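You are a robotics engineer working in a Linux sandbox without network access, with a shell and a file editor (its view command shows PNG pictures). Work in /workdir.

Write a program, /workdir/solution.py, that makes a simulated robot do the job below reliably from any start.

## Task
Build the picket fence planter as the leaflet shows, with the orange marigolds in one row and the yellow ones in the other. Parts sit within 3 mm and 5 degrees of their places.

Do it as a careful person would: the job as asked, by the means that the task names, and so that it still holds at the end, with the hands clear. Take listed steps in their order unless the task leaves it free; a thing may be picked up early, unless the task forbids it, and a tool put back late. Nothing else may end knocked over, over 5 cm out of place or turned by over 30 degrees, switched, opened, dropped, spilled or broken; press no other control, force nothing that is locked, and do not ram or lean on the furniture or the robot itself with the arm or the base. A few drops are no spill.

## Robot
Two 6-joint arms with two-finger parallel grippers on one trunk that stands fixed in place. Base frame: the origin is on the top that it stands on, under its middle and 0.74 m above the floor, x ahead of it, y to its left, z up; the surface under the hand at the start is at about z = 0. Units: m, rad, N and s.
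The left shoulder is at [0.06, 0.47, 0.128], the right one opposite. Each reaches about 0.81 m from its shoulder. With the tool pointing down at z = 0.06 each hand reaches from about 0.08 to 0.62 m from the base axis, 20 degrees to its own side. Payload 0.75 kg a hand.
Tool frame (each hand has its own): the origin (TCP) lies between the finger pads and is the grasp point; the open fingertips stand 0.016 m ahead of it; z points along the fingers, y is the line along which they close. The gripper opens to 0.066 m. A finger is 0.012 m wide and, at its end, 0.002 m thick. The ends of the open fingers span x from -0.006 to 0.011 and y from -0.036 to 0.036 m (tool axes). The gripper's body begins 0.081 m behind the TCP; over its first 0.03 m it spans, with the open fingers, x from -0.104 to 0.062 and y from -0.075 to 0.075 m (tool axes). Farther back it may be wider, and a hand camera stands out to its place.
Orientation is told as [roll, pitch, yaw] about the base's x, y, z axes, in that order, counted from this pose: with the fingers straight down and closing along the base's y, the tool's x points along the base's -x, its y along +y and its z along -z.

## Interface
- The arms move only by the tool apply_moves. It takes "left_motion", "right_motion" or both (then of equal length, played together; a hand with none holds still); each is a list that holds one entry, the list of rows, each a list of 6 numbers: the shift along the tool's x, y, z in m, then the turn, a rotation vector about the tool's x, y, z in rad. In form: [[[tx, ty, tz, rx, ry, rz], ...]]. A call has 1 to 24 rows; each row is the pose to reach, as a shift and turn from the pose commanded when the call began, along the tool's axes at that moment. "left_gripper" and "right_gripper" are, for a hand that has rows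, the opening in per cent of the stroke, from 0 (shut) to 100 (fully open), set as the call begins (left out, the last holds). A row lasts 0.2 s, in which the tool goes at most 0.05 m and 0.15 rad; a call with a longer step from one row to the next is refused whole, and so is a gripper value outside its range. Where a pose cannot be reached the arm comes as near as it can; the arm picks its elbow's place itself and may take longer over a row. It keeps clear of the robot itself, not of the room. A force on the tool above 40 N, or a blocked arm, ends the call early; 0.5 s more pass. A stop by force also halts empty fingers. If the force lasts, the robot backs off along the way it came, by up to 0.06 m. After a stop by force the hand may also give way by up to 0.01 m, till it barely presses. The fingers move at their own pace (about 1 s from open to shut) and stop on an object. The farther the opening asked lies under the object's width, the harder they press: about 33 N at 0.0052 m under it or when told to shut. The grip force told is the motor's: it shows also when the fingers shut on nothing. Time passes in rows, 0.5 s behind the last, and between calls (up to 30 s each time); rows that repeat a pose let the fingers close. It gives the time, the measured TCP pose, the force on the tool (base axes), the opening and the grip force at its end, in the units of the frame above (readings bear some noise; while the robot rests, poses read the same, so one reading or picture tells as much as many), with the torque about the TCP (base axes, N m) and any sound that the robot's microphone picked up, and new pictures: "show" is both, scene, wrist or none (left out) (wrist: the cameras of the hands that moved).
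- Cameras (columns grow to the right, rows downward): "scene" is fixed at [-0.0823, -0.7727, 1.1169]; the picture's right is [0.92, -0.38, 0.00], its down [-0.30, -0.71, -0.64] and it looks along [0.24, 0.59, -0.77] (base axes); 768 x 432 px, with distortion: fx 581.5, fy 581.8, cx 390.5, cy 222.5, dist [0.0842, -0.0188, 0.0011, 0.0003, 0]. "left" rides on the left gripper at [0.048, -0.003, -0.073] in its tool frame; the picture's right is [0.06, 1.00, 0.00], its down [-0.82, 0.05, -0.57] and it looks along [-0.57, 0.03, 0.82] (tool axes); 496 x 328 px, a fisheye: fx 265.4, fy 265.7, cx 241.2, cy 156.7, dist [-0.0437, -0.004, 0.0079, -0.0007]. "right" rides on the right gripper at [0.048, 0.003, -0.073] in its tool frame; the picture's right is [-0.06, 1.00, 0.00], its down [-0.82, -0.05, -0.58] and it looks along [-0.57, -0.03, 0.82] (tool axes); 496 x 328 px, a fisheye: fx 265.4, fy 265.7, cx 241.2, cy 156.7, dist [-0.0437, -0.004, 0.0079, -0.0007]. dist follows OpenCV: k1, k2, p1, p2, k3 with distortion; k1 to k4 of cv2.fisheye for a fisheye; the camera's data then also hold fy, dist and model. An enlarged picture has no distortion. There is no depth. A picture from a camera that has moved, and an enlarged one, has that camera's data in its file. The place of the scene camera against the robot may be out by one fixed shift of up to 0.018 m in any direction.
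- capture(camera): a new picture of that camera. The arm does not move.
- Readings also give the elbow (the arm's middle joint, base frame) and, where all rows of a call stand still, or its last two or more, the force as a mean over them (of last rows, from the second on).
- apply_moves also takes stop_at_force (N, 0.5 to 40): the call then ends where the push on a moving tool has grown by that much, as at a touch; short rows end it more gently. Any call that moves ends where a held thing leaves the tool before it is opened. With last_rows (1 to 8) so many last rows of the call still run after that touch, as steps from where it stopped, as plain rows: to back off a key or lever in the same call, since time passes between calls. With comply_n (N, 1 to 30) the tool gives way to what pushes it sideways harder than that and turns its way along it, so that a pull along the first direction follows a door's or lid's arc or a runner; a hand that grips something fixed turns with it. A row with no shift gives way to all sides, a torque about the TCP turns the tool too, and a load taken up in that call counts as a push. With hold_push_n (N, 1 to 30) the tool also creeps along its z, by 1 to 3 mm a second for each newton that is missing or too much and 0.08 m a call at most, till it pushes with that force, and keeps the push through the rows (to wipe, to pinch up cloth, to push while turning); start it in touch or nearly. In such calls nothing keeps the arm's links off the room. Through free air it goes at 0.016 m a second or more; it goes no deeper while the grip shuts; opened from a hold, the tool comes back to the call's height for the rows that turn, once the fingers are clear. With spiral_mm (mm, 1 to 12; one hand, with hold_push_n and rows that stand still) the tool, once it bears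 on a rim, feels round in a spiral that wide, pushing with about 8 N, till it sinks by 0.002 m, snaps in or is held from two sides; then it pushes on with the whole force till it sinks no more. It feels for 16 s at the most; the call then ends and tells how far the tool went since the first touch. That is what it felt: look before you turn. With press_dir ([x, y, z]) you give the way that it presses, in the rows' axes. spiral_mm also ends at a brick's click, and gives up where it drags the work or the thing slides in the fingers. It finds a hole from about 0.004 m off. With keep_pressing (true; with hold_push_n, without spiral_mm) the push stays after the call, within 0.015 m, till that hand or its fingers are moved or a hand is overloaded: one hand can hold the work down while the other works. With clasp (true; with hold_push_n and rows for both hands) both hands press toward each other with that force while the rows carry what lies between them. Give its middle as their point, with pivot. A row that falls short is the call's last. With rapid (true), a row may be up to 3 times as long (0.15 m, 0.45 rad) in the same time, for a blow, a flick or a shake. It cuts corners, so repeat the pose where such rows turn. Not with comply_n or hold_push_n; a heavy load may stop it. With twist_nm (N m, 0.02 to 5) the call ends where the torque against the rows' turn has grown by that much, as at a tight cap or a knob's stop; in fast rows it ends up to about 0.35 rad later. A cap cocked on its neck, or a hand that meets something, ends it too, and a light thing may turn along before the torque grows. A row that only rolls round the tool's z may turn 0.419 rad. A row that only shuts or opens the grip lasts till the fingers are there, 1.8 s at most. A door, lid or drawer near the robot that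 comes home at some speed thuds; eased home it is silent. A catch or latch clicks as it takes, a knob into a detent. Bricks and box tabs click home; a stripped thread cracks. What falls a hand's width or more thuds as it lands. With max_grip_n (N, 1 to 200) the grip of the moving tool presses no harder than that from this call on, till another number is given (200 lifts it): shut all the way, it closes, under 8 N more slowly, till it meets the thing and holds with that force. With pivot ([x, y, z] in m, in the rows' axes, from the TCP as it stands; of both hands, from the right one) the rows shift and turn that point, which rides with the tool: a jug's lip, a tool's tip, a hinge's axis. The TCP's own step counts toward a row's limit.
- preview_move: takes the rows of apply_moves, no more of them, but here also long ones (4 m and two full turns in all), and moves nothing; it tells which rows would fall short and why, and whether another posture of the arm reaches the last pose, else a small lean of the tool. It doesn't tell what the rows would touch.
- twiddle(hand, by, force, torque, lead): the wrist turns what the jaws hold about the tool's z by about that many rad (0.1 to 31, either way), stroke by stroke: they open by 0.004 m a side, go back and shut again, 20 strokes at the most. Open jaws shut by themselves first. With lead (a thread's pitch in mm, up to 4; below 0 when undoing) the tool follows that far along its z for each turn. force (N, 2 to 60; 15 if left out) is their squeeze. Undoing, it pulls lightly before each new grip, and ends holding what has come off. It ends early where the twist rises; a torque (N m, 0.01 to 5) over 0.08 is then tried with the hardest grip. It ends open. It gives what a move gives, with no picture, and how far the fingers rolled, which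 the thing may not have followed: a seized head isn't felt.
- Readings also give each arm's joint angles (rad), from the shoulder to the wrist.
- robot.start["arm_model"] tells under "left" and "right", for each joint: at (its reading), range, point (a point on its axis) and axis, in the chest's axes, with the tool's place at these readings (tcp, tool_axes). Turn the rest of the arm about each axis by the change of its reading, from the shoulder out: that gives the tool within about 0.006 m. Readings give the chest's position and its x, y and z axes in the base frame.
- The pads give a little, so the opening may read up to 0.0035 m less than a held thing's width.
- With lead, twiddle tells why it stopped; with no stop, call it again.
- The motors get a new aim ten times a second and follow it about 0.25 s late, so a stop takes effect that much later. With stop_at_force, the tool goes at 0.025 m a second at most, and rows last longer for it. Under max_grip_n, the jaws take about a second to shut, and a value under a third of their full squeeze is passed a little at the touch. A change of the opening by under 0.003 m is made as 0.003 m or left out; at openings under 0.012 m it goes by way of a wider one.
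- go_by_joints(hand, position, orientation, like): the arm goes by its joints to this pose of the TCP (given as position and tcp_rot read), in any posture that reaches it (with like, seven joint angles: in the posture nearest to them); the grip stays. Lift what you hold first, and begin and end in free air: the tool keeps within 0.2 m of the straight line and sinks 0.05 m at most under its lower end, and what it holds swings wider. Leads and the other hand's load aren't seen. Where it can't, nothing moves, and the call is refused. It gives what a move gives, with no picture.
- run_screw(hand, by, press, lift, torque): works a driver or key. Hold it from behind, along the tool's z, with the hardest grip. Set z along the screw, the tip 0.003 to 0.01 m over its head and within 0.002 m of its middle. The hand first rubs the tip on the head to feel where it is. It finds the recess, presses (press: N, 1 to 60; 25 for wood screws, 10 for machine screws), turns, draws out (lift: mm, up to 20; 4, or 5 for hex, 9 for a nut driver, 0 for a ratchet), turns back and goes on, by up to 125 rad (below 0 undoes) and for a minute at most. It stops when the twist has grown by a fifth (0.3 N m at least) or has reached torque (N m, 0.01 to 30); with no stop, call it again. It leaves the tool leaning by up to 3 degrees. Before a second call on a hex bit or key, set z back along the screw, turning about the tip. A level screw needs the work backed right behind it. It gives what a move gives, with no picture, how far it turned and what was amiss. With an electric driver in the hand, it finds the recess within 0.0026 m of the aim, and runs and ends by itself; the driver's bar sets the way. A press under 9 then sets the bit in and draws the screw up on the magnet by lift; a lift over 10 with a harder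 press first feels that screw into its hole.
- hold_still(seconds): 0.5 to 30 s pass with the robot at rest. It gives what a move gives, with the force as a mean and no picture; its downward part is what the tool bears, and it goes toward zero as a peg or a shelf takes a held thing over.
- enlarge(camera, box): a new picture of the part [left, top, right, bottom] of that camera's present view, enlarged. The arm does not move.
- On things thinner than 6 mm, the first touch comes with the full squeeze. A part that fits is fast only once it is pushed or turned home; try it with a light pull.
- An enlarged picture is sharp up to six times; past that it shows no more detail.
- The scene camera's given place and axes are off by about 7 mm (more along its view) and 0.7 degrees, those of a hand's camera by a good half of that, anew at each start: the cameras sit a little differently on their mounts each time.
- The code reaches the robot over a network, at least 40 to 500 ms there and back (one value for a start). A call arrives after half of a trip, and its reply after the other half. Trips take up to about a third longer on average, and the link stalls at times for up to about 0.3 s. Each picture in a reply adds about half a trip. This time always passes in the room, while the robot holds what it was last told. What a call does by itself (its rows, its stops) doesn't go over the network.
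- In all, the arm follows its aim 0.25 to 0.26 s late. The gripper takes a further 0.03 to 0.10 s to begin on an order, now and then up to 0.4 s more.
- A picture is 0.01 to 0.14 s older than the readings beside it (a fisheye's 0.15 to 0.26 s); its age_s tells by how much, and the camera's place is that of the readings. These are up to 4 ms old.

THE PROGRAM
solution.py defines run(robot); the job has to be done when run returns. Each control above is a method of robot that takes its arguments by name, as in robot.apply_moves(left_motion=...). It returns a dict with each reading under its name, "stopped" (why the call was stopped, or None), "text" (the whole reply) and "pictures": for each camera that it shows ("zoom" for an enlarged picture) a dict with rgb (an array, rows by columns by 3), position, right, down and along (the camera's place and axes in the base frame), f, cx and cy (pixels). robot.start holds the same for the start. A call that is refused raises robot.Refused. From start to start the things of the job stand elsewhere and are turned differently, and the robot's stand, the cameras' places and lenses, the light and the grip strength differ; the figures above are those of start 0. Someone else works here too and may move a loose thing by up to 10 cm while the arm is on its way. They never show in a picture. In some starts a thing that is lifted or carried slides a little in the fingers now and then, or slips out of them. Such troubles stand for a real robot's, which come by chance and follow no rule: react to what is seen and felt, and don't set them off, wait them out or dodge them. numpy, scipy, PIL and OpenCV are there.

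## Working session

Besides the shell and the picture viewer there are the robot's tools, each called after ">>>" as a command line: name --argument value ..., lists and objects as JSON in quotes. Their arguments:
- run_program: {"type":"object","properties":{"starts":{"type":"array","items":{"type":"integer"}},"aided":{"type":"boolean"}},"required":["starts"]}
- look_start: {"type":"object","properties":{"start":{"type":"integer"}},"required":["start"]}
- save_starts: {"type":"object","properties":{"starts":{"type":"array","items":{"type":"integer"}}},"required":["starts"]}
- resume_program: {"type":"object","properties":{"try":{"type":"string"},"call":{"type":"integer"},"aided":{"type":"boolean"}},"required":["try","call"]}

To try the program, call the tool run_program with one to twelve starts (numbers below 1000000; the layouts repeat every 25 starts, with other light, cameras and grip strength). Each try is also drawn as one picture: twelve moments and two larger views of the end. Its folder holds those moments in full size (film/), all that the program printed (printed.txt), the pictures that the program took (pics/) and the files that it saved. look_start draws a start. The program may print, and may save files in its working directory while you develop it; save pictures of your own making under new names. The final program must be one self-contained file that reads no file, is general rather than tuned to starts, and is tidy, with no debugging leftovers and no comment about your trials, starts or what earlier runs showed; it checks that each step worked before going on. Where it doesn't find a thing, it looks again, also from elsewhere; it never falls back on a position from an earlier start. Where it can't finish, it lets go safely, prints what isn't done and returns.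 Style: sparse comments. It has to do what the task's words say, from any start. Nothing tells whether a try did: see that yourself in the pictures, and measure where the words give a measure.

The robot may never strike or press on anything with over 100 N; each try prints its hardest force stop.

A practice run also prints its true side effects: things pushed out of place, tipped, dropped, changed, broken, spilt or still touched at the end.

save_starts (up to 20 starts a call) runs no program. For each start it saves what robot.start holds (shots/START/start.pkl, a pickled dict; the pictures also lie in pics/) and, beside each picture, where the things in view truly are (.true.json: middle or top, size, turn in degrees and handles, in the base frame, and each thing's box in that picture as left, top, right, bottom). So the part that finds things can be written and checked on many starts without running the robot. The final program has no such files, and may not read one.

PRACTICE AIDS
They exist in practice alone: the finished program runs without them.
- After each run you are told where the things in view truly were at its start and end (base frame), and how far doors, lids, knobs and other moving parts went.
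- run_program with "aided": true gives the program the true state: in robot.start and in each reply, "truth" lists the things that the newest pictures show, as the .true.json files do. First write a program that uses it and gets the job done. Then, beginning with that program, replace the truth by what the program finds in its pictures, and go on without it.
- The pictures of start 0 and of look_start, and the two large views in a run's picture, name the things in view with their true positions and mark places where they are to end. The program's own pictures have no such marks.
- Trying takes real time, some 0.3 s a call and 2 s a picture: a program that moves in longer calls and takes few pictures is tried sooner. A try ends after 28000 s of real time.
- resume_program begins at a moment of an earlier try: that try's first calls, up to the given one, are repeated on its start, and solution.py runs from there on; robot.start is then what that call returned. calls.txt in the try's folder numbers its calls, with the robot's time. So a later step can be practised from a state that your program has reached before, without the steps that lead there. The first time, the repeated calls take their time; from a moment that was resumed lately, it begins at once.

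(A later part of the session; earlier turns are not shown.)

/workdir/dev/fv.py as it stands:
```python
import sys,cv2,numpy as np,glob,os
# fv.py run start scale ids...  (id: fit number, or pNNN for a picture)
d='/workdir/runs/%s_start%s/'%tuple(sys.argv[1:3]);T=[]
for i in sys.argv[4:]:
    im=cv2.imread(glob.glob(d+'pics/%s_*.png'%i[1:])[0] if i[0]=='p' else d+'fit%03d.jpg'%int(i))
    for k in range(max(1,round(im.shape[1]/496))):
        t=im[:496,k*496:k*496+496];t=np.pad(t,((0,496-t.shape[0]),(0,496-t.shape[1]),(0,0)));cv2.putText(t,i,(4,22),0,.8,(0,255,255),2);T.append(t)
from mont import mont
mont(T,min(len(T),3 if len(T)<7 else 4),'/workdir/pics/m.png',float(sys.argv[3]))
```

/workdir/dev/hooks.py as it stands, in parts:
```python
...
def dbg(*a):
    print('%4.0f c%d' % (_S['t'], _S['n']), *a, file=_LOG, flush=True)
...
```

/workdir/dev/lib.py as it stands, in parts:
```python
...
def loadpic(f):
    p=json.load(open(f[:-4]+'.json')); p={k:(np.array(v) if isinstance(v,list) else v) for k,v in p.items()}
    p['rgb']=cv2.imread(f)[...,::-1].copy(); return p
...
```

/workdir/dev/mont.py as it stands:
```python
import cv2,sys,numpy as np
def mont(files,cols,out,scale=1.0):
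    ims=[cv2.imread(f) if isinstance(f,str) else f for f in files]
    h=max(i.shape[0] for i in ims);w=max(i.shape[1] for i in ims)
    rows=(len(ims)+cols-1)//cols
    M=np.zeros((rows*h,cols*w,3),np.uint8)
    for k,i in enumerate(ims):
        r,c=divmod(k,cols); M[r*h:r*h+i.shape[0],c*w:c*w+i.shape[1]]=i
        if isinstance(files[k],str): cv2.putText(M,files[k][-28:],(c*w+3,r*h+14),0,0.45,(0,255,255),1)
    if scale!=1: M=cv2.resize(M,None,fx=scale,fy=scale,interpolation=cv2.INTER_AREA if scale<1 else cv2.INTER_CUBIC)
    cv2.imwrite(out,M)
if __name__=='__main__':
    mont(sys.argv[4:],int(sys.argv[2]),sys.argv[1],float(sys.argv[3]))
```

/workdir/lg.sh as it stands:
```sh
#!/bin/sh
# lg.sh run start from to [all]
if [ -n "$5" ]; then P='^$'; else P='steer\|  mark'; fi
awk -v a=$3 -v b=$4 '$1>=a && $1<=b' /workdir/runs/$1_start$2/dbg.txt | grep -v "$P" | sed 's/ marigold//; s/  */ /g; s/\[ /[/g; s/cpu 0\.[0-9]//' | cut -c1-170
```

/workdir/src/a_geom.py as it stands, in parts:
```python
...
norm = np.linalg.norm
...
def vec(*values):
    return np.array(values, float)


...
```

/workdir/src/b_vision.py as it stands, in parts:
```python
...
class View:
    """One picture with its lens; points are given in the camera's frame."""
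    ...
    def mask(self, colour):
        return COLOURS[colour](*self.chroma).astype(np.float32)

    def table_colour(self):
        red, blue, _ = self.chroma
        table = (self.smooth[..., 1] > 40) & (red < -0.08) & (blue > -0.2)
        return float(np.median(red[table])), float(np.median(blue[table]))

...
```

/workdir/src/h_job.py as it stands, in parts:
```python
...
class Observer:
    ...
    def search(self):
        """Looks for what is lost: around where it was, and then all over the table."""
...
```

```bash
cd /workdir && cat > dev/t1.py <<'E'
from lib import *
import re
for col,h in (('orange',70),('yellow',55)):
    o=[]
    for f in sorted(glob.glob('/workdir/runs/01[56]_start*/dbg.txt')):
        for l in open(f):
            if 'check '+col in l and ' OK ' in l:
                x=np.array(re.search(r'\[(.*)\]',l).group(1).split(),float)
                if abs(x[2])<3:o.append((norm(x[:2]+h*vec(x[4],-x[3])/1e3),norm(x[3:5])/17.45,norm(x[:2])))
    o=np.array(o);print(col,len(o),np.percentile(o,(10,25,50,75,90),axis=0).T.round(1))
im=cv2.imread('/workdir/runs/016_start36/film.png');print(im.shape);cv2.imwrite('/workdir/pics/m.png',im[-int(im.shape[1]/2*432/768)-20:])
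E
python dev/t1.py
```

```text
orange 33 [[1.9 2.5 2.9 3.6 3.9]
 [2.8 2.9 3.3 4.  4.2]
 [0.6 0.9 1.4 1.7 2. ]]
yellow 24 [[1.7 2.1 2.5 2.9 3. ]
 [2.5 2.9 3.3 3.7 4.1]
 [0.3 0.6 1.  1.5 1.7]]
(1000, 1280, 3)
```

View /workdir/pics/m.png

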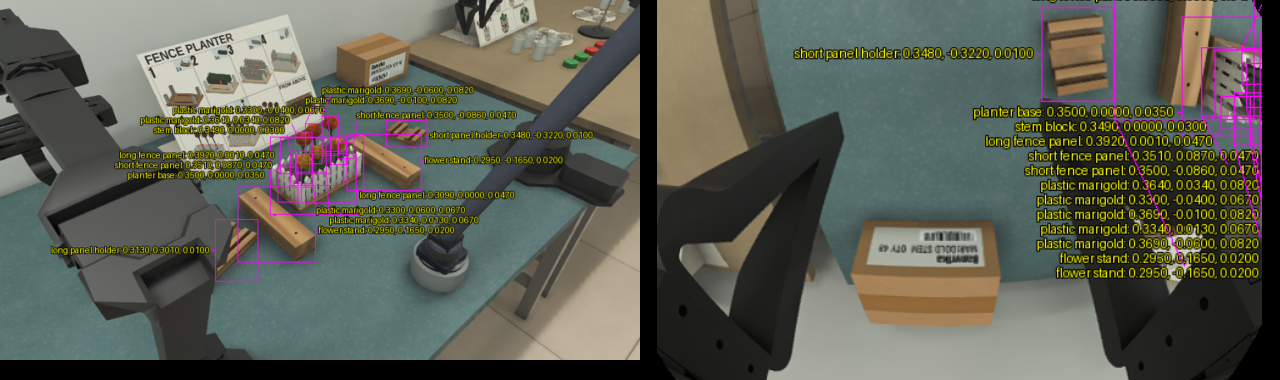

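```bash
cd /workdir; ./lg.sh 016 31 0 700 | grep -i "holder\|trouble\|set_down" | head -8 | cut -c1-150; ./lg.sh 016 35 1150 1290 | cut -c1-150; ./lg.sh 016 34 0 2000 | grep -B2 TROUBLE | cut -c1-150; ./lg.sh 016 28 0 400 | grep -B3 -A3 TROUBLE | cut -c1-150; ./lg.sh 016 32 0 400 | grep -B3 -A3 TROUBLE | cut -c1-150; cd dev; python fv.py 016 28 0.7 56 58 63 64
```

```text
 68 c46 find -> long panel holder [0.59 0.42] [452. 275.] 
 68 c46 find -> short panel holder [0.13 0.19] None 
 168 c79 find -> long panel holder [0.64 0.43] [447. 277.] cpu 1.0
 168 c79 find -> short panel holder [0.16 0.18] None 
 168 c79 search ['short panel holder', 'flower stand', 'short panel', 'short panel']
 239 c121 find -> long panel holder [0.63 0.46] [447. 277.] 
 239 c121 find -> short panel holder [0 0] None 
 302 c159 set_down -> 
1155 c658 jaws -> left gap 65.9 
1165 c662 measure_load yellow OK sh 0.80 n 180 last 0.71/92 tries 2 [-0.5 0.2 0.4 -4.5 8.8 -5.1] fit050.jpg
1168 c664 measure_load yellow OK sh 0.82 n 236 last 0.88/55 tries 2 [-0. 0. -0.1 0.6 0.3 0. ] fit051.jpg
1170 c665 jaws -> left gap 49.9 
1181 c675 jaws -> left gap 33.3 
1182 c676 jaws -> left gap 50.2 
1182 c676 TROUBLE the fingers missed the yellow ['advance', 'deliver', 'hand_over', 'close_on']
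1184 c677 jaws -> right gap 2.4 
1190 c682 hand_over right cost 3.52 tip[6. 0. 95.] z[0.99 0. -0.12] x[-0.1 0. -1. ] w29
1201 c687 jaws -> left gap 65.9 
1210 c691 measure_load yellow OK sh 0.79 n 126 last 0.67/28 tries 2 [-0.9 -3.9 0.4 -13.7 -3. -6.6] fit052.jpg
1216 c694 measure_load yellow OK sh 0.64 n 184 last 0.80/56 tries 2 [-0.1 -0.9 -0.8 -13.2 2.1 -1. ] fit053.jpg
1218 c695 jaws -> left gap 49.9 
1231 c707 jaws -> left gap 33.3 
1232 c708 jaws -> left gap 50.2 
1232 c708 TROUBLE the fingers missed the yellow ['advance', 'deliver', 'hand_over', 'close_on']
1234 c709 jaws -> right gap 2.4 
1239 c714 hand_over right cost 3.52 tip[6. 0. 95.] z[0.99 0. -0.12] x[-0.1 0. -1. ] w29
1251 c719 jaws -> left gap 65.9 
1259 c723 measure_load yellow OK sh 0.85 n 131 last 0.82/36 tries 2 [-0.8 7.4 -0.5 41.7 4.3 24. ] fit054.jpg
1265 c725 measure_load yellow OK sh 0.79 n 185 last 0.84/57 tries 2 [-0.3 0.1 0.9 -2.6 11.3 -0.5] fit055.jpg
1267 c726 jaws -> left gap 49.9 
1277 c735 jaws -> left gap 33.3 
1278 c736 jaws -> left gap 50.2 
1278 c736 TROUBLE the fingers missed the yellow ['advance', 'deliver', 'hand_over', 'close_on']
1280 c737 jaws -> right gap 2.4 
1286 c742 hand_over right cost 3.52 tip[6. 0. 95.] z[0.99 0. -0.12] x[-0.1 0. -1. ] w29
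 814 c452 check orange BAD sh 0.26 n 176 last 0.29/90 tries 8 [0.2 0.1 -9.5 -9.6 -14.1 0. ] fit032.jpg
 819 c454 check orange BAD sh 0.36 n 129 last 0.00/0 tries 8 [-3.9 -4.7 -29.6 -66. 37.6 -23.2] fit033.jpg
 819 c454 TROUBLE the orange does not sit in its place ['deliver', 'insert', 'check']
--
 935 c520 jaws -> right gap 66.0 
 946 c524 locate orange BAD sh 0.08 n 249 last 0.07/122 tries 8 [-10.1 2.9 3.2 -28. 49.7 -0.1] fit039.jpg
 946 c524 TROUBLE the orange is not where it was ['run', 'build', 'advance', 'pick_up', 'locate']
--
1288 c728 measure_load yellow OK sh 0.69 n 127 last 0.62/64 tries 2 [0.1 4.3 1. 50.8 -20.2 -8.2] fit057.jpg
1294 c734 measure_load yellow OK sh 0.54 n 209 last 0.64/68 tries 8 [-0.1 -0.9 -0. -17.2 1.1 -0.7] fit058.jpg
1311 c751 TROUBLE the yellow does not go in ['build', 'advance', 'deliver', 'insert']
 298 c164 locate stem block OK sh 0.82 n 437 last 0.92/173 tries 2 [1. -0.1 -0.4 -3.7 -0.8 -1.1] fit005.jpg
 298 c164 pick -> right stem block cost 0.01 tip[0. 0. 15.] z[0. 0. -1.] x[-1. 0. 0.] w56 at [293. -53. -0.] cpu 1.0
 303 c166 locate stem block BAD sh 0.62 n 586 last 0.04/149 tries 8 [0. 0. 0. -0.3 -0.3 0.1] fit006.jpg
 303 c166 TROUBLE the stem block is not where it was ['run', 'build', 'advance', 'pick_up', 'locate']
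 303 c166 search ['stem block']
 322 c174 find -> stem block [0.79 0.71] [294. -1.] 
 322 c174 pick -> right stem block cost 0.06 tip[0. 0. 15.] z[0.26 0. -0.97] x[-1. 0. -0.3] w56 at [294. -1. 0.] 
 172 c84 right [-2.8 -3.7 1.3 -0.2 2.9 -9.5 -9.5 -3.3 0.9 39.7 -1.5 -17. -4.2 0.9 -12.1 -2.6 -1.4 -0.7]
 172 c84 pick -> right stem block cost 0.06 tip[0. 0. 15.] z[0.26 0. -0.97] x[-1. 0. -0.3] w56 at [296. -99. 0.] cpu 1.2
 190 c88 locate stem block BAD sh 0.46 n 448 last 0.05/236 tries 8 [0.1 0.4 0.2 -3. -1.2 -1.7] fit001.jpg
 190 c88 TROUBLE the stem block is not where it was ['run', 'build', 'advance', 'pick_up', 'locate']
 190 c88 search ['stem block']
 211 c97 find -> stem block [0.86 0.79] [326. -96.] 
 211 c97 pick -> right stem block cost 0.75 tip[-45. 0. 15.] z[0. 0. -1.] x[-1. 0. 0.] w56 at [326. -96. 0.] 
```

View /workdir/pics/m.png

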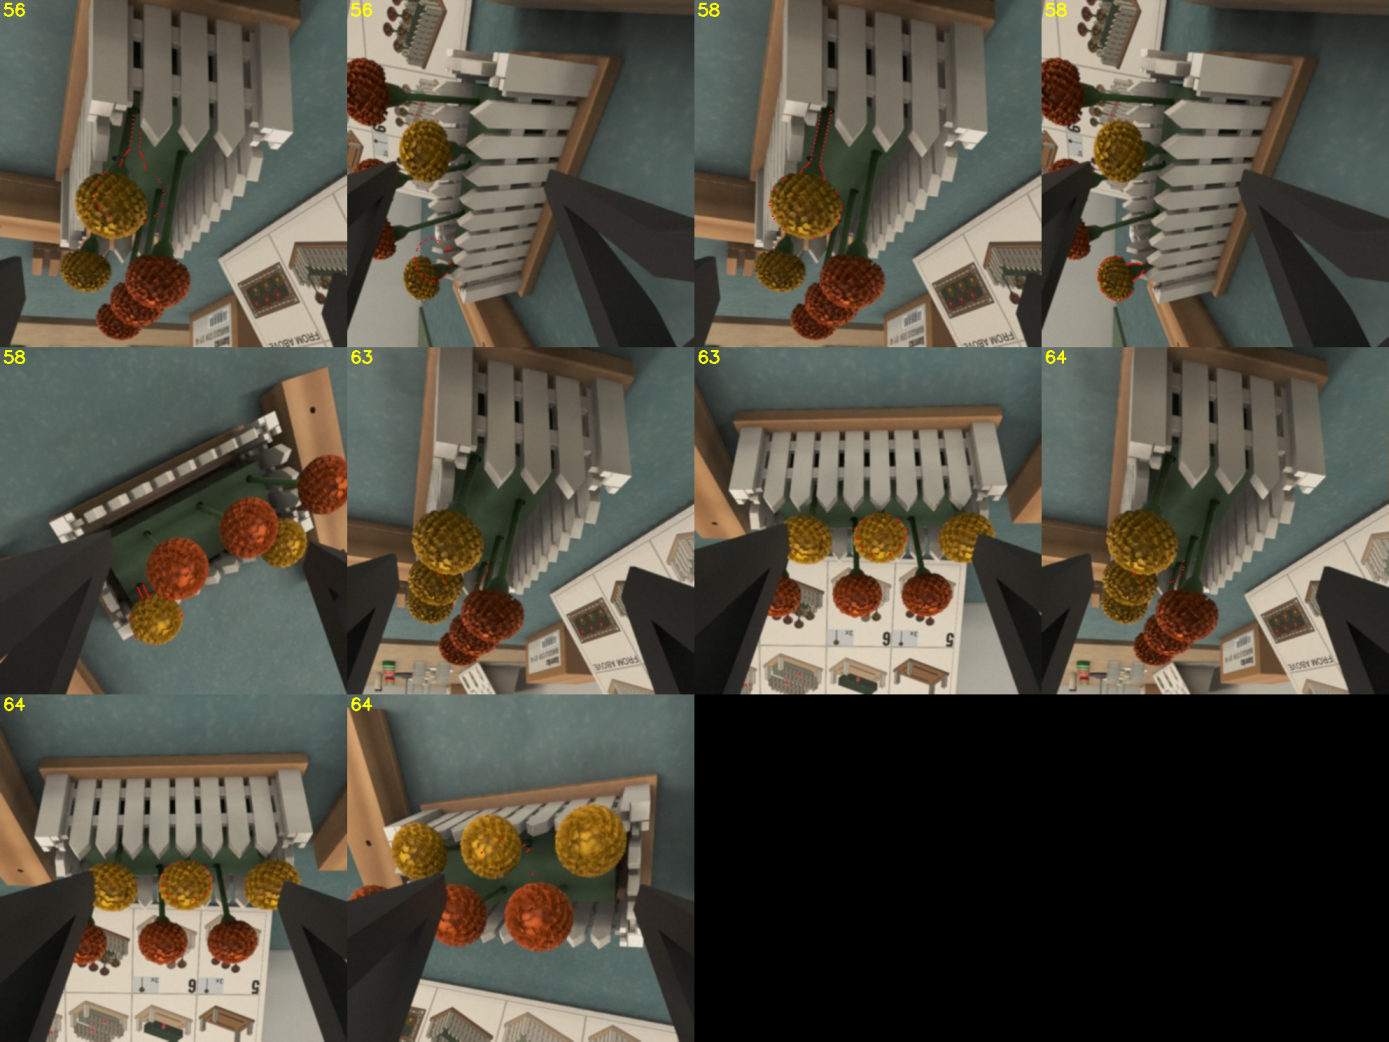

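```bash
cd /workdir && ./lg.sh 016 34 735 850 all | cut -c1-125 | grep -v "glide\|mark"; ./lg.sh 016 34 1294 1308 all | cut -c1-100;  ./lg.sh 016 36 0 2000 all | grep -B17 TROUBLE | grep -v glide| cut -c1-125; cd dev; python fv.py 016 34 0.6 31 33 58
```

```text
 744 c405 locate orange OK sh 0.91 n 256 last 0.91/120 tries 2 [1.5 -2.5 0.3 3.3 -1.9 -20.5] fit028.jpg
 744 c405 pick -> right orange cost 0.34 tip[6. 0. 95.] z[0.99 0. 0.12] x[0.1 0. -1. ] w5 at [497. -210. 1.] 
 748 c407 locate orange OK sh 0.83 n 344 last 0.94/88 tries 2 [-0. -0. 0.2 -3.2 -2.1 -0. ] fit029.jpg
 750 c408 jaws -> right gap 17.7 
 751 c409 steer settle z 36.7 [-1.3 -1.5 -3.2] [1. -3. 3. 1. -13. -1.] [9. 7.] [21. 13. 10. 7.]
 752 c410 steer settle z 36.7 [0.4 0.4 0.3] [1. -3. 2. 1. -10. -2.] [-0. -9.] [21. 13. 9. 7.]
 758 c415 jaws -> right gap 2.2 
 764 c420 insert right cost 0.20 stop 16 at [62. 18. 0.]
 770 c422 steer settle z 95.8 [0.1 -2.2 -1.4] [1. -4. 3. 5. -6. -7.] [14. -7.] [21. 12. 9. 7.]
 772 c423 jaws -> left gap 66.0 
 781 c427 measure_load orange OK sh 0.62 n 241 last 0.72/120 tries 20 [-1.1 0.5 0.7 -2.3 -2.2 -2.8] fit030.jpg
 788 c433 measure_load orange OK sh 0.60 n 364 last 0.72/111 tries 8 [0. 0.1 0.4 0.1 -0.2 -4.8] fit031.jpg
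 789 c434 steer settle z 50.8 [1. 1. 1.5] [3. 1. -3. 1. 8. -12.] [13. -7.] [21. 12. 9. 7.]
 790 c435 steer settle z 50.8 [-0.1 0.6 0.7] [2. 2. -1. 1. 7. -10.] [7. 4.] [21. 12. 9. 7.]
 791 c436 steer insert z 46.8 [-0.8 -0.3 -1.2] [2. -1. 0. 2. 6. -13.] [14. 6.] [21. 12. 9. 7.]
 792 c437 steer insert z 42.8 [-1.2 -0.2 -0.9] [2. -1. 4. 2. 3. -17.] [9. -1.] [21. 12. 9. 7.]
 793 c438 steer insert z 38.8 [-1.1 0. -0.8] [1. -1. 1. 2. 1. -12.] [12. 7.] [21. 12. 9. 7.]
 794 c439 steer insert z 30.8 [-1.9 -0.2 -0.3] [1. -2. -2. 1. -2. -14.] [13. -6.] [21. 12. 9. 7.]
 794 c440 steer insert z 27.8 [0.2 0.6 1.2] [0. -2. -3. -1. -2. -12.] [16. -7.] [21. 12. 9. 7.]
 796 c442 jaws -> right gap 12.6 
 807 c448 !! None ['heard: thud, thud']
 814 c452 check orange BAD sh 0.26 n 176 last 0.29/90 tries 8 [0.2 0.1 -9.5 -9.6 -14.1 0. ] fit032.jpg
 819 c454 check orange BAD sh 0.36 n 129 last 0.00/0 tries 8 [-3.9 -4.7 -29.6 -66. 37.6 -23.2] fit033.jpg
 819 c454 TROUBLE the orange does not sit in its place ['deliver', 'insert', 'check']
 819 c454 search ['orange']
 825 c456 jaws -> right gap 66.0 
 846 c465 find_flowers -> [0.7] 
 846 c465 pick -> right orange cost 0.34 tip[6. 0. 95.] z[0.99 0. 0.12] x[0.1 0. -1. ] w5 at [562. -194. 0.] cpu 1.7
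1294 c733 steer glide z 54.7 [-0.2 -0.8 -0.9] [4. 4. -1. 13. -5. -16.] [8. 7.] [21. 10. 7. 6.]
1294 c734 mark base sh 0.72 n 510 [0.5 -0.1 0.1 -0.3 0.2 -0.8] 
1294 c734 measure_load yellow OK sh 0.54 n 209 last 0.64/68 tries 8 [-0.1 -0.9 -0. -17.2 1.1 -0.7] f
1295 c735 steer settle z 50.7 [0.1 0.6 -2. ] [3. 3. 2. 14. -3. -15.] [9. -6.] [21. 10. 7. 6.]
1296 c736 steer settle z 50.7 [0.5 0.8 -1.6] [2. 1. 3. 13. -1. -17.] [-11. -7.] [21. 10. 7. 6.]
1297 c737 steer settle z 50.7 [1.1 -0.1 -0.6] [1. -2. -1. 8. 0. -12.] [-4. -2.] [21. 10. 7. 6.]
1298 c738 steer settle z 50.7 [0.8 0.1 -0.8] [-0. -5. -2. 5. -0. -8.] [-6. -6.] [21. 10. 7. 6.]
1299 c739 steer settle z 50.7 [0.7 0. -0.5] [-1. -5. 0. 3. -1. -6.] [-17. -4.] [21. 10. 7. 6.]
1300 c740 steer settle z 50.7 [-0. 1.5 -1.7] [-2. -7. 4. 7. -0. -11.] [-8. -4.] [21. 10. 7. 6.]
1301 c741 steer settle z 50.7 [-0.1 1.4 -1.5] [-2. -8. 6. 13. -1. -18.] [-6. -1.] [21. 10. 7. 6.]
1302 c742 steer settle z 50.7 [0.3 0.5 -0.6] [-2. -7. 5. 12. -2. -17.] [-14. 7.] [21. 10. 7. 6.]
1302 c743 steer insert z 46.7 [-0.1 -1. 3.7] [-2. -7. 1. 10. -2. -16.] [16. 8.] [21. 10. 7. 6.]
1303 c744 steer insert z 42.7 [-0.2 -1.2 5.6] [-1. -1. -1. 9. -3. -14.] [9. 5.] [21. 10. 7. 6.]
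1304 c745 steer insert z 38.7 [-0.2 -1. 4.7] [0. -7. -2. 8. -4. -15.] [31. 6.] [21. 10. 7. 6.]
1305 c746 steer insert z 30.7 [0.8 -3.3 12.7] [1. -10. -4. 5. -5. -18.] [37. 12.] [21. 10. 7. 6.]
1307 c747 steer glide z 53.9 [-0.7 -1.4 1. ] [2. -8. -6. 2. -4. -8.] [-23. -8.] [21. 10. 7. 6.]
1308 c748 steer glide z 64.4 [-0.8 -1.2 0.5] [2. -7. -4. 3. -2. -9.] [-22. -8.] [21. 10. 7. 6.]
 950 c544 mark base sh 0.69 n 447 [0. -0.2 -0.4 -2.6 -1.1 -0.9] 
 950 c544 measure_load orange OK sh 0.78 n 358 last 0.93/101 tries 2 [-0.1 0.2 -0. 2.7 0.5 -0.3] fit041.jpg
 951 c545 steer settle z 51.0 [0. -1.1 1.3] [1. -4. -1. -12. 17. 12.] [18. 10.] [24. 14. 7. 8.]
 952 c546 steer settle z 51.0 [-1.9 -1.6 0.8] [3. -5. -0. -10. 15. 12.] [10. 4.] [24. 14. 7. 8.]
 952 c547 steer settle z 51.0 [-1.8 -0.9 0.4] [4. -5. 4. -11. 12. 13.] [-3. -8.] [24. 14. 7. 8.]
 953 c548 steer settle z 51.0 [-1. -0.6 0.7] [5. -6. 6. -13. 9. 15.] [-1. -0.] [24. 14. 7. 8.]
 954 c549 steer settle z 51.0 [0.6 0.3 0.5] [4. -6. 4. -13. 7. 13.] [0. 4.] [24. 14. 7. 8.]
 955 c550 steer insert z 47.0 [2.6 0.4 2.6] [3. -0. 3. -13. 9. 12.] [9. 6.] [24. 14. 7. 8.]
 956 c551 steer insert z 43.0 [2.9 -0.4 5.2] [1. -5. 1. -8. 10. 12.] [30. 11.] [24. 14. 7. 8.]
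 957 c552 steer insert z 39.0 [2.4 -1.4 9.6] [-1. -14. 0. -5. 7. 13.] [46. 11.] [24. 14. 7. 8.]
 961 c556 TROUBLE the orange does not go in ['build', 'advance', 'deliver', 'insert']
```

View /workdir/pics/m.png

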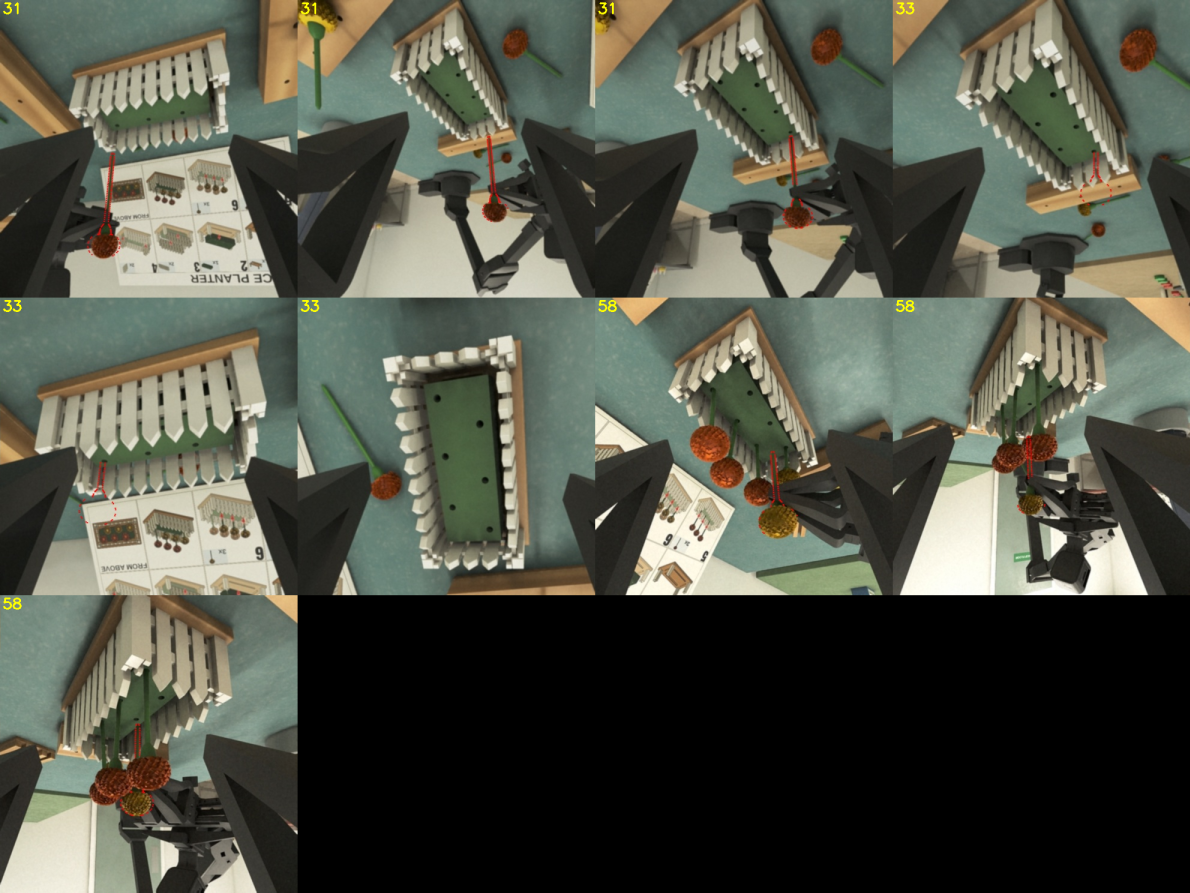

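```bash
cd /workdir && cat > dev/t1.py <<'E'
from lib import *
d='/workdir/runs/016_start31'
F=[f for f in sorted(glob.glob(d+'/pics/*_right.png'))]
c=View(loadpic(F[0])).table_colour();print(c,[np.round(View(loadpic(f)).table_colour(),2) for f in F[1:6]])
ims=[]
for f in (F[0],F[3],F[4]):
    v=View(loadpic(f),c);m=np.zeros(v.smooth.shape)
    for k,col in dict(table=(90,90,0),green=(0,255,0),wood=(60,120,200),white=(255,255,255),yellow=(0,255,255),orange=(0,0,255)).items(): m[v.mask(k)>0]=col
    ims.append(np.vstack([v.smooth[...,::-1],m]).astype(np.uint8))
cv2.imwrite('/workdir/pics/m.png',np.hstack(ims))
E
python dev/t1.py; cat > solution.py <<'E'
import numpy as np, cv2
def run(robot):
    ims=[]
    def pic(): ims.append(cv2.resize(robot.enlarge(camera='left',box=[190,90,350,250])['pictures']['zoom']['rgb'][::-1,::-1,::-1],(330,330)))
    pic()
    robot.apply_moves(right_motion=[[[0]*6]],right_gripper=19);pic()
    for k in range(6):
        r=robot.apply_moves(right_motion=[[[0,0,-.004,0,0,0],[0,0,-.008,0,0,0]]]);pic();print(r['right_wrist_force'],end=' ')
    cv2.imwrite('seq.png',np.vstack([np.hstack(ims[:4]),np.hstack(ims[4:])]))
E
```

```text
(-0.25263381004333496, 0.04398369789123535) [array([-0.37,  0.05]), array([-0.25,  0.04]), array([-0.34,  0.05]), array([-0.25,  0.04]), array([-0.29,  0.04])]
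```

View /workdir/pics/m.png

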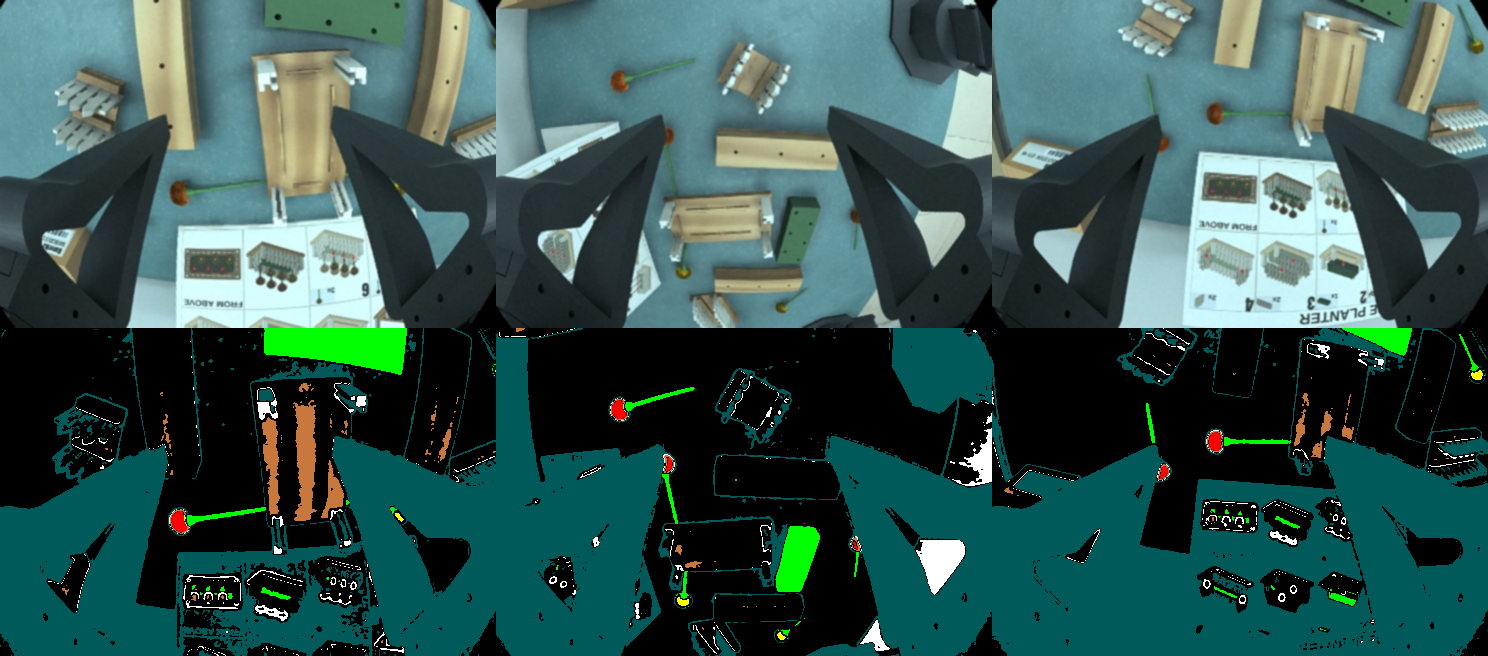

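>>> resume_program --try "016_start34" --call 441

```text
start 34: the program ran to its end; ended at 805 s after 15 calls; force stops 0; side effects: marigold5 is still touched; picture: runs/017_start34/film.png
truly, at the start (base frame, m): planter base middle [0.347, 0.012, 0.035], turned -89.0 degrees; stem block middle [0.223, -0.003, 0.018], turned -71.0 degrees; long fence panel middle [0.411, 0.358, 0.043], turned -114.0 degrees; long fence panel middle [0.462, 0.335, 0.043], turned -114.0 degrees; short fence panel middle [0.444, -0.298, 0.043], turned -89.0 degrees; short fence panel middle [0.5, -0.297, 0.043], turned -89.0 degrees; plastic marigold middle [0.269, 0.169, 0.091], turned 44.0 degrees; plastic marigold middle [0.472, -0.018, 0.011], turned -152.0 degrees; plastic marigold middle [0.225, 0.302, 0.011], turned 80.0 degrees; plastic marigold middle [0.287, -0.364, 0.011], turned 127.0 degrees; plastic marigold middle [0.305, -0.258, 0.011], turned -104.0 degrees; plastic marigold middle [0.476, -0.136, 0.011], turned -165.0 degrees; flower stand middle [0.285, 0.171, 0.02], turned 7.0 degrees; flower stand middle [0.295, -0.165, 0.02], turned 0.0 degrees; long panel holder middle [0.436, 0.346, 0.01], turned -114.0 degrees; short panel holder middle [0.472, -0.298, 0.01], turned -89.0 degrees
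truly, at the end (base frame, m): planter base middle [0.348, 0.01, 0.035], turned -89.0 degrees; stem block middle [0.355, 0.004, 0.052], turned -92.0 degrees; long fence panel middle [0.307, 0.009, 0.047], turned 91.0 degrees; long fence panel middle [0.391, 0.011, 0.047], turned -89.0 degrees; short fence panel middle [0.347, 0.097, 0.047], turned -179.0 degrees; short fence panel middle [0.35, -0.077, 0.047], turned -179.0 degrees; plastic marigold middle [0.269, 0.169, 0.091], turned 44.0 degrees; plastic marigold middle [0.472, -0.018, 0.011], turned -152.0 degrees; plastic marigold middle [0.225, 0.302, 0.011], turned 80.0 degrees; plastic marigold middle [0.287, -0.364, 0.011], turned 127.0 degrees; plastic marigold middle [0.305, -0.258, 0.011], turned -104.0 degrees; plastic marigold middle [0.379, -0.076, 0.089], turned -168.0 degrees; flower stand middle [0.295, -0.165, 0.02], turned 0.0 degrees; flower stand middle [0.285, 0.171, 0.02], turned 7.0 degrees; short panel holder middle [0.471, -0.298, 0.01], turned -89.0 degrees; leaflet middle [0.637, 0.03, 0.133], turned -87.0 degrees
[-2.5, -0.4, 0.2] [-3.9, -0.1, 0.9] [1.0, 1.7, 0.8] [-3.4, 0.0, 2.8] [-3.2, -0.3, 1.4] [-5.9, 0.2, 2.3]
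```

View /workdir/runs/017_start34/seq.png

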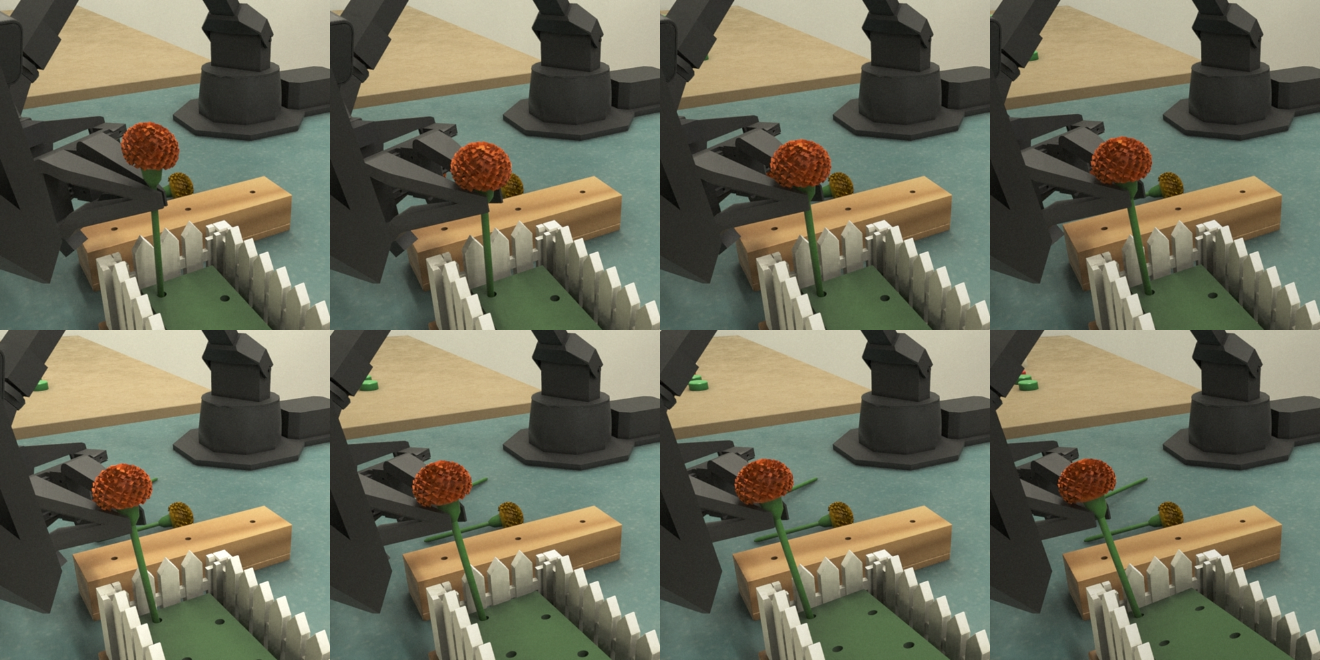

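>>> save_starts --starts '[100,101,102,103,104,105,106,107,108,109,110,111,112,113,114,115,116,117,118,119]'

```text
shots/100: start.pkl, pics/000_scene.true.json, pics/000_right.true.json, pics/000_left.true.json
shots/101: start.pkl, pics/000_scene.true.json, pics/000_right.true.json, pics/000_left.true.json
shots/102: start.pkl, pics/000_scene.true.json, pics/000_right.true.json, pics/000_left.true.json
shots/103: start.pkl, pics/000_scene.true.json, pics/000_right.true.json, pics/000_left.true.json
shots/104: start.pkl, pics/000_scene.true.json, pics/000_right.true.json, pics/000_left.true.json
shots/105: start.pkl, pics/000_scene.true.json, pics/000_right.true.json, pics/000_left.true.json
shots/106: start.pkl, pics/000_scene.true.json, pics/000_right.true.json, pics/000_left.true.json
shots/107: start.pkl, pics/000_scene.true.json, pics/000_right.true.json, pics/000_left.true.json
shots/108: start.pkl, pics/000_scene.true.json, pics/000_right.true.json, pics/000_left.true.json
shots/109: start.pkl, pics/000_scene.true.json, pics/000_right.true.json, pics/000_left.true.json
shots/110: start.pkl, pics/000_scene.true.json, pics/000_right.true.json, pics/000_left.true.json
shots/111: start.pkl, pics/000_scene.true.json, pics/000_right.true.json, pics/000_left.true.json
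shots/112: start.pkl, pics/000_scene.true.json, pics/000_right.true.json, pics/000_left.true.json
shots/113: start.pkl, pics/000_scene.true.json, pics/000_right.true.json, pics/000_left.true.json
shots/114: start.pkl, pics/000_scene.true.json, pics/000_right.true.json, pics/000_left.true.json
shots/115: start.pkl, pics/000_scene.true.json, pics/000_right.true.json, pics/000_left.true.json
shots/116: start.pkl, pics/000_scene.true.json, pics/000_right.true.json, pics/000_left.true.json
shots/117: start.pkl, pics/000_scene.true.json, pics/000_right.true.json, pics/000_left.true.json
shots/118: start.pkl, pics/000_scene.true.json, pics/000_right.true.json, pics/000_left.true.json
shots/119: start.pkl, pics/000_scene.true.json, pics/000_right.true.json, pics/000_left.true.json
```

```bash
cd /workdir; cat > dev/t1.py <<'E'
from lib import *
np.set_printoptions(precision=2,suppress=True)
R=[]
for f in glob.glob('/workdir/shots/*/pics/*_left.png')+glob.glob('/workdir/shots/*/pics/*_right.png')+glob.glob('/workdir/runs/016*/pics/000_[lr]*.png'):
    v=View(loadpic(f));red,blue,_=v.chroma;C=np.dstack([red,blue])
    m=np.zeros(red.shape,bool);m[250:300,20:60]=1;m[250:300,-50:-15]=1
    n=np.median(C[m],axis=0)
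    lo=C[200:];g=v.smooth[200:,:,1];n2=np.median(lo[(g<np.percentile(g,40))&(g>8)],axis=0)
    d=C-n2;t=(abs(d[...,0]+.22)<.12)&(abs(d[...,1])<.15)&(v.smooth[...,1]>40);t[200:]=0
    T=np.median(C[t],axis=0)
    R.append([*n,*(n2-n),*(T-n2),*(T-v.table_colour()),t.mean(),np.median(v.smooth[...,1][t]),np.median(v.smooth[...,1][m])])
print(len(R));print(np.percentile(R,(0,2,10,50,90,98,100),axis=0))
E
python dev/t1.py
```

```text
106
[[ -0.24  -0.2   -0.02  -0.01  -0.22   0.01  -0.14  -0.     0.23  68.    19.6 ]
 [ -0.07  -0.16  -0.01  -0.01  -0.21   0.02  -0.    -0.     0.24  83.73  22.06]
 [ -0.05  -0.12  -0.01  -0.    -0.21   0.03  -0.    -0.     0.26  87.8   27.59]
 [  0.01  -0.07  -0.     0.    -0.2    0.04   0.     0.     0.3  103.24  34.72]
 [  0.05  -0.02   0.     0.01  -0.19   0.05   0.     0.     0.34 126.86 106.73]
 [  0.08   0.01   0.01   0.02  -0.18   0.06   0.01   0.     0.38 139.85 167.61]
 [  0.1    0.04   0.01   0.04  -0.15   0.08   0.01   0.01   0.39 154.1  209.78]]
```

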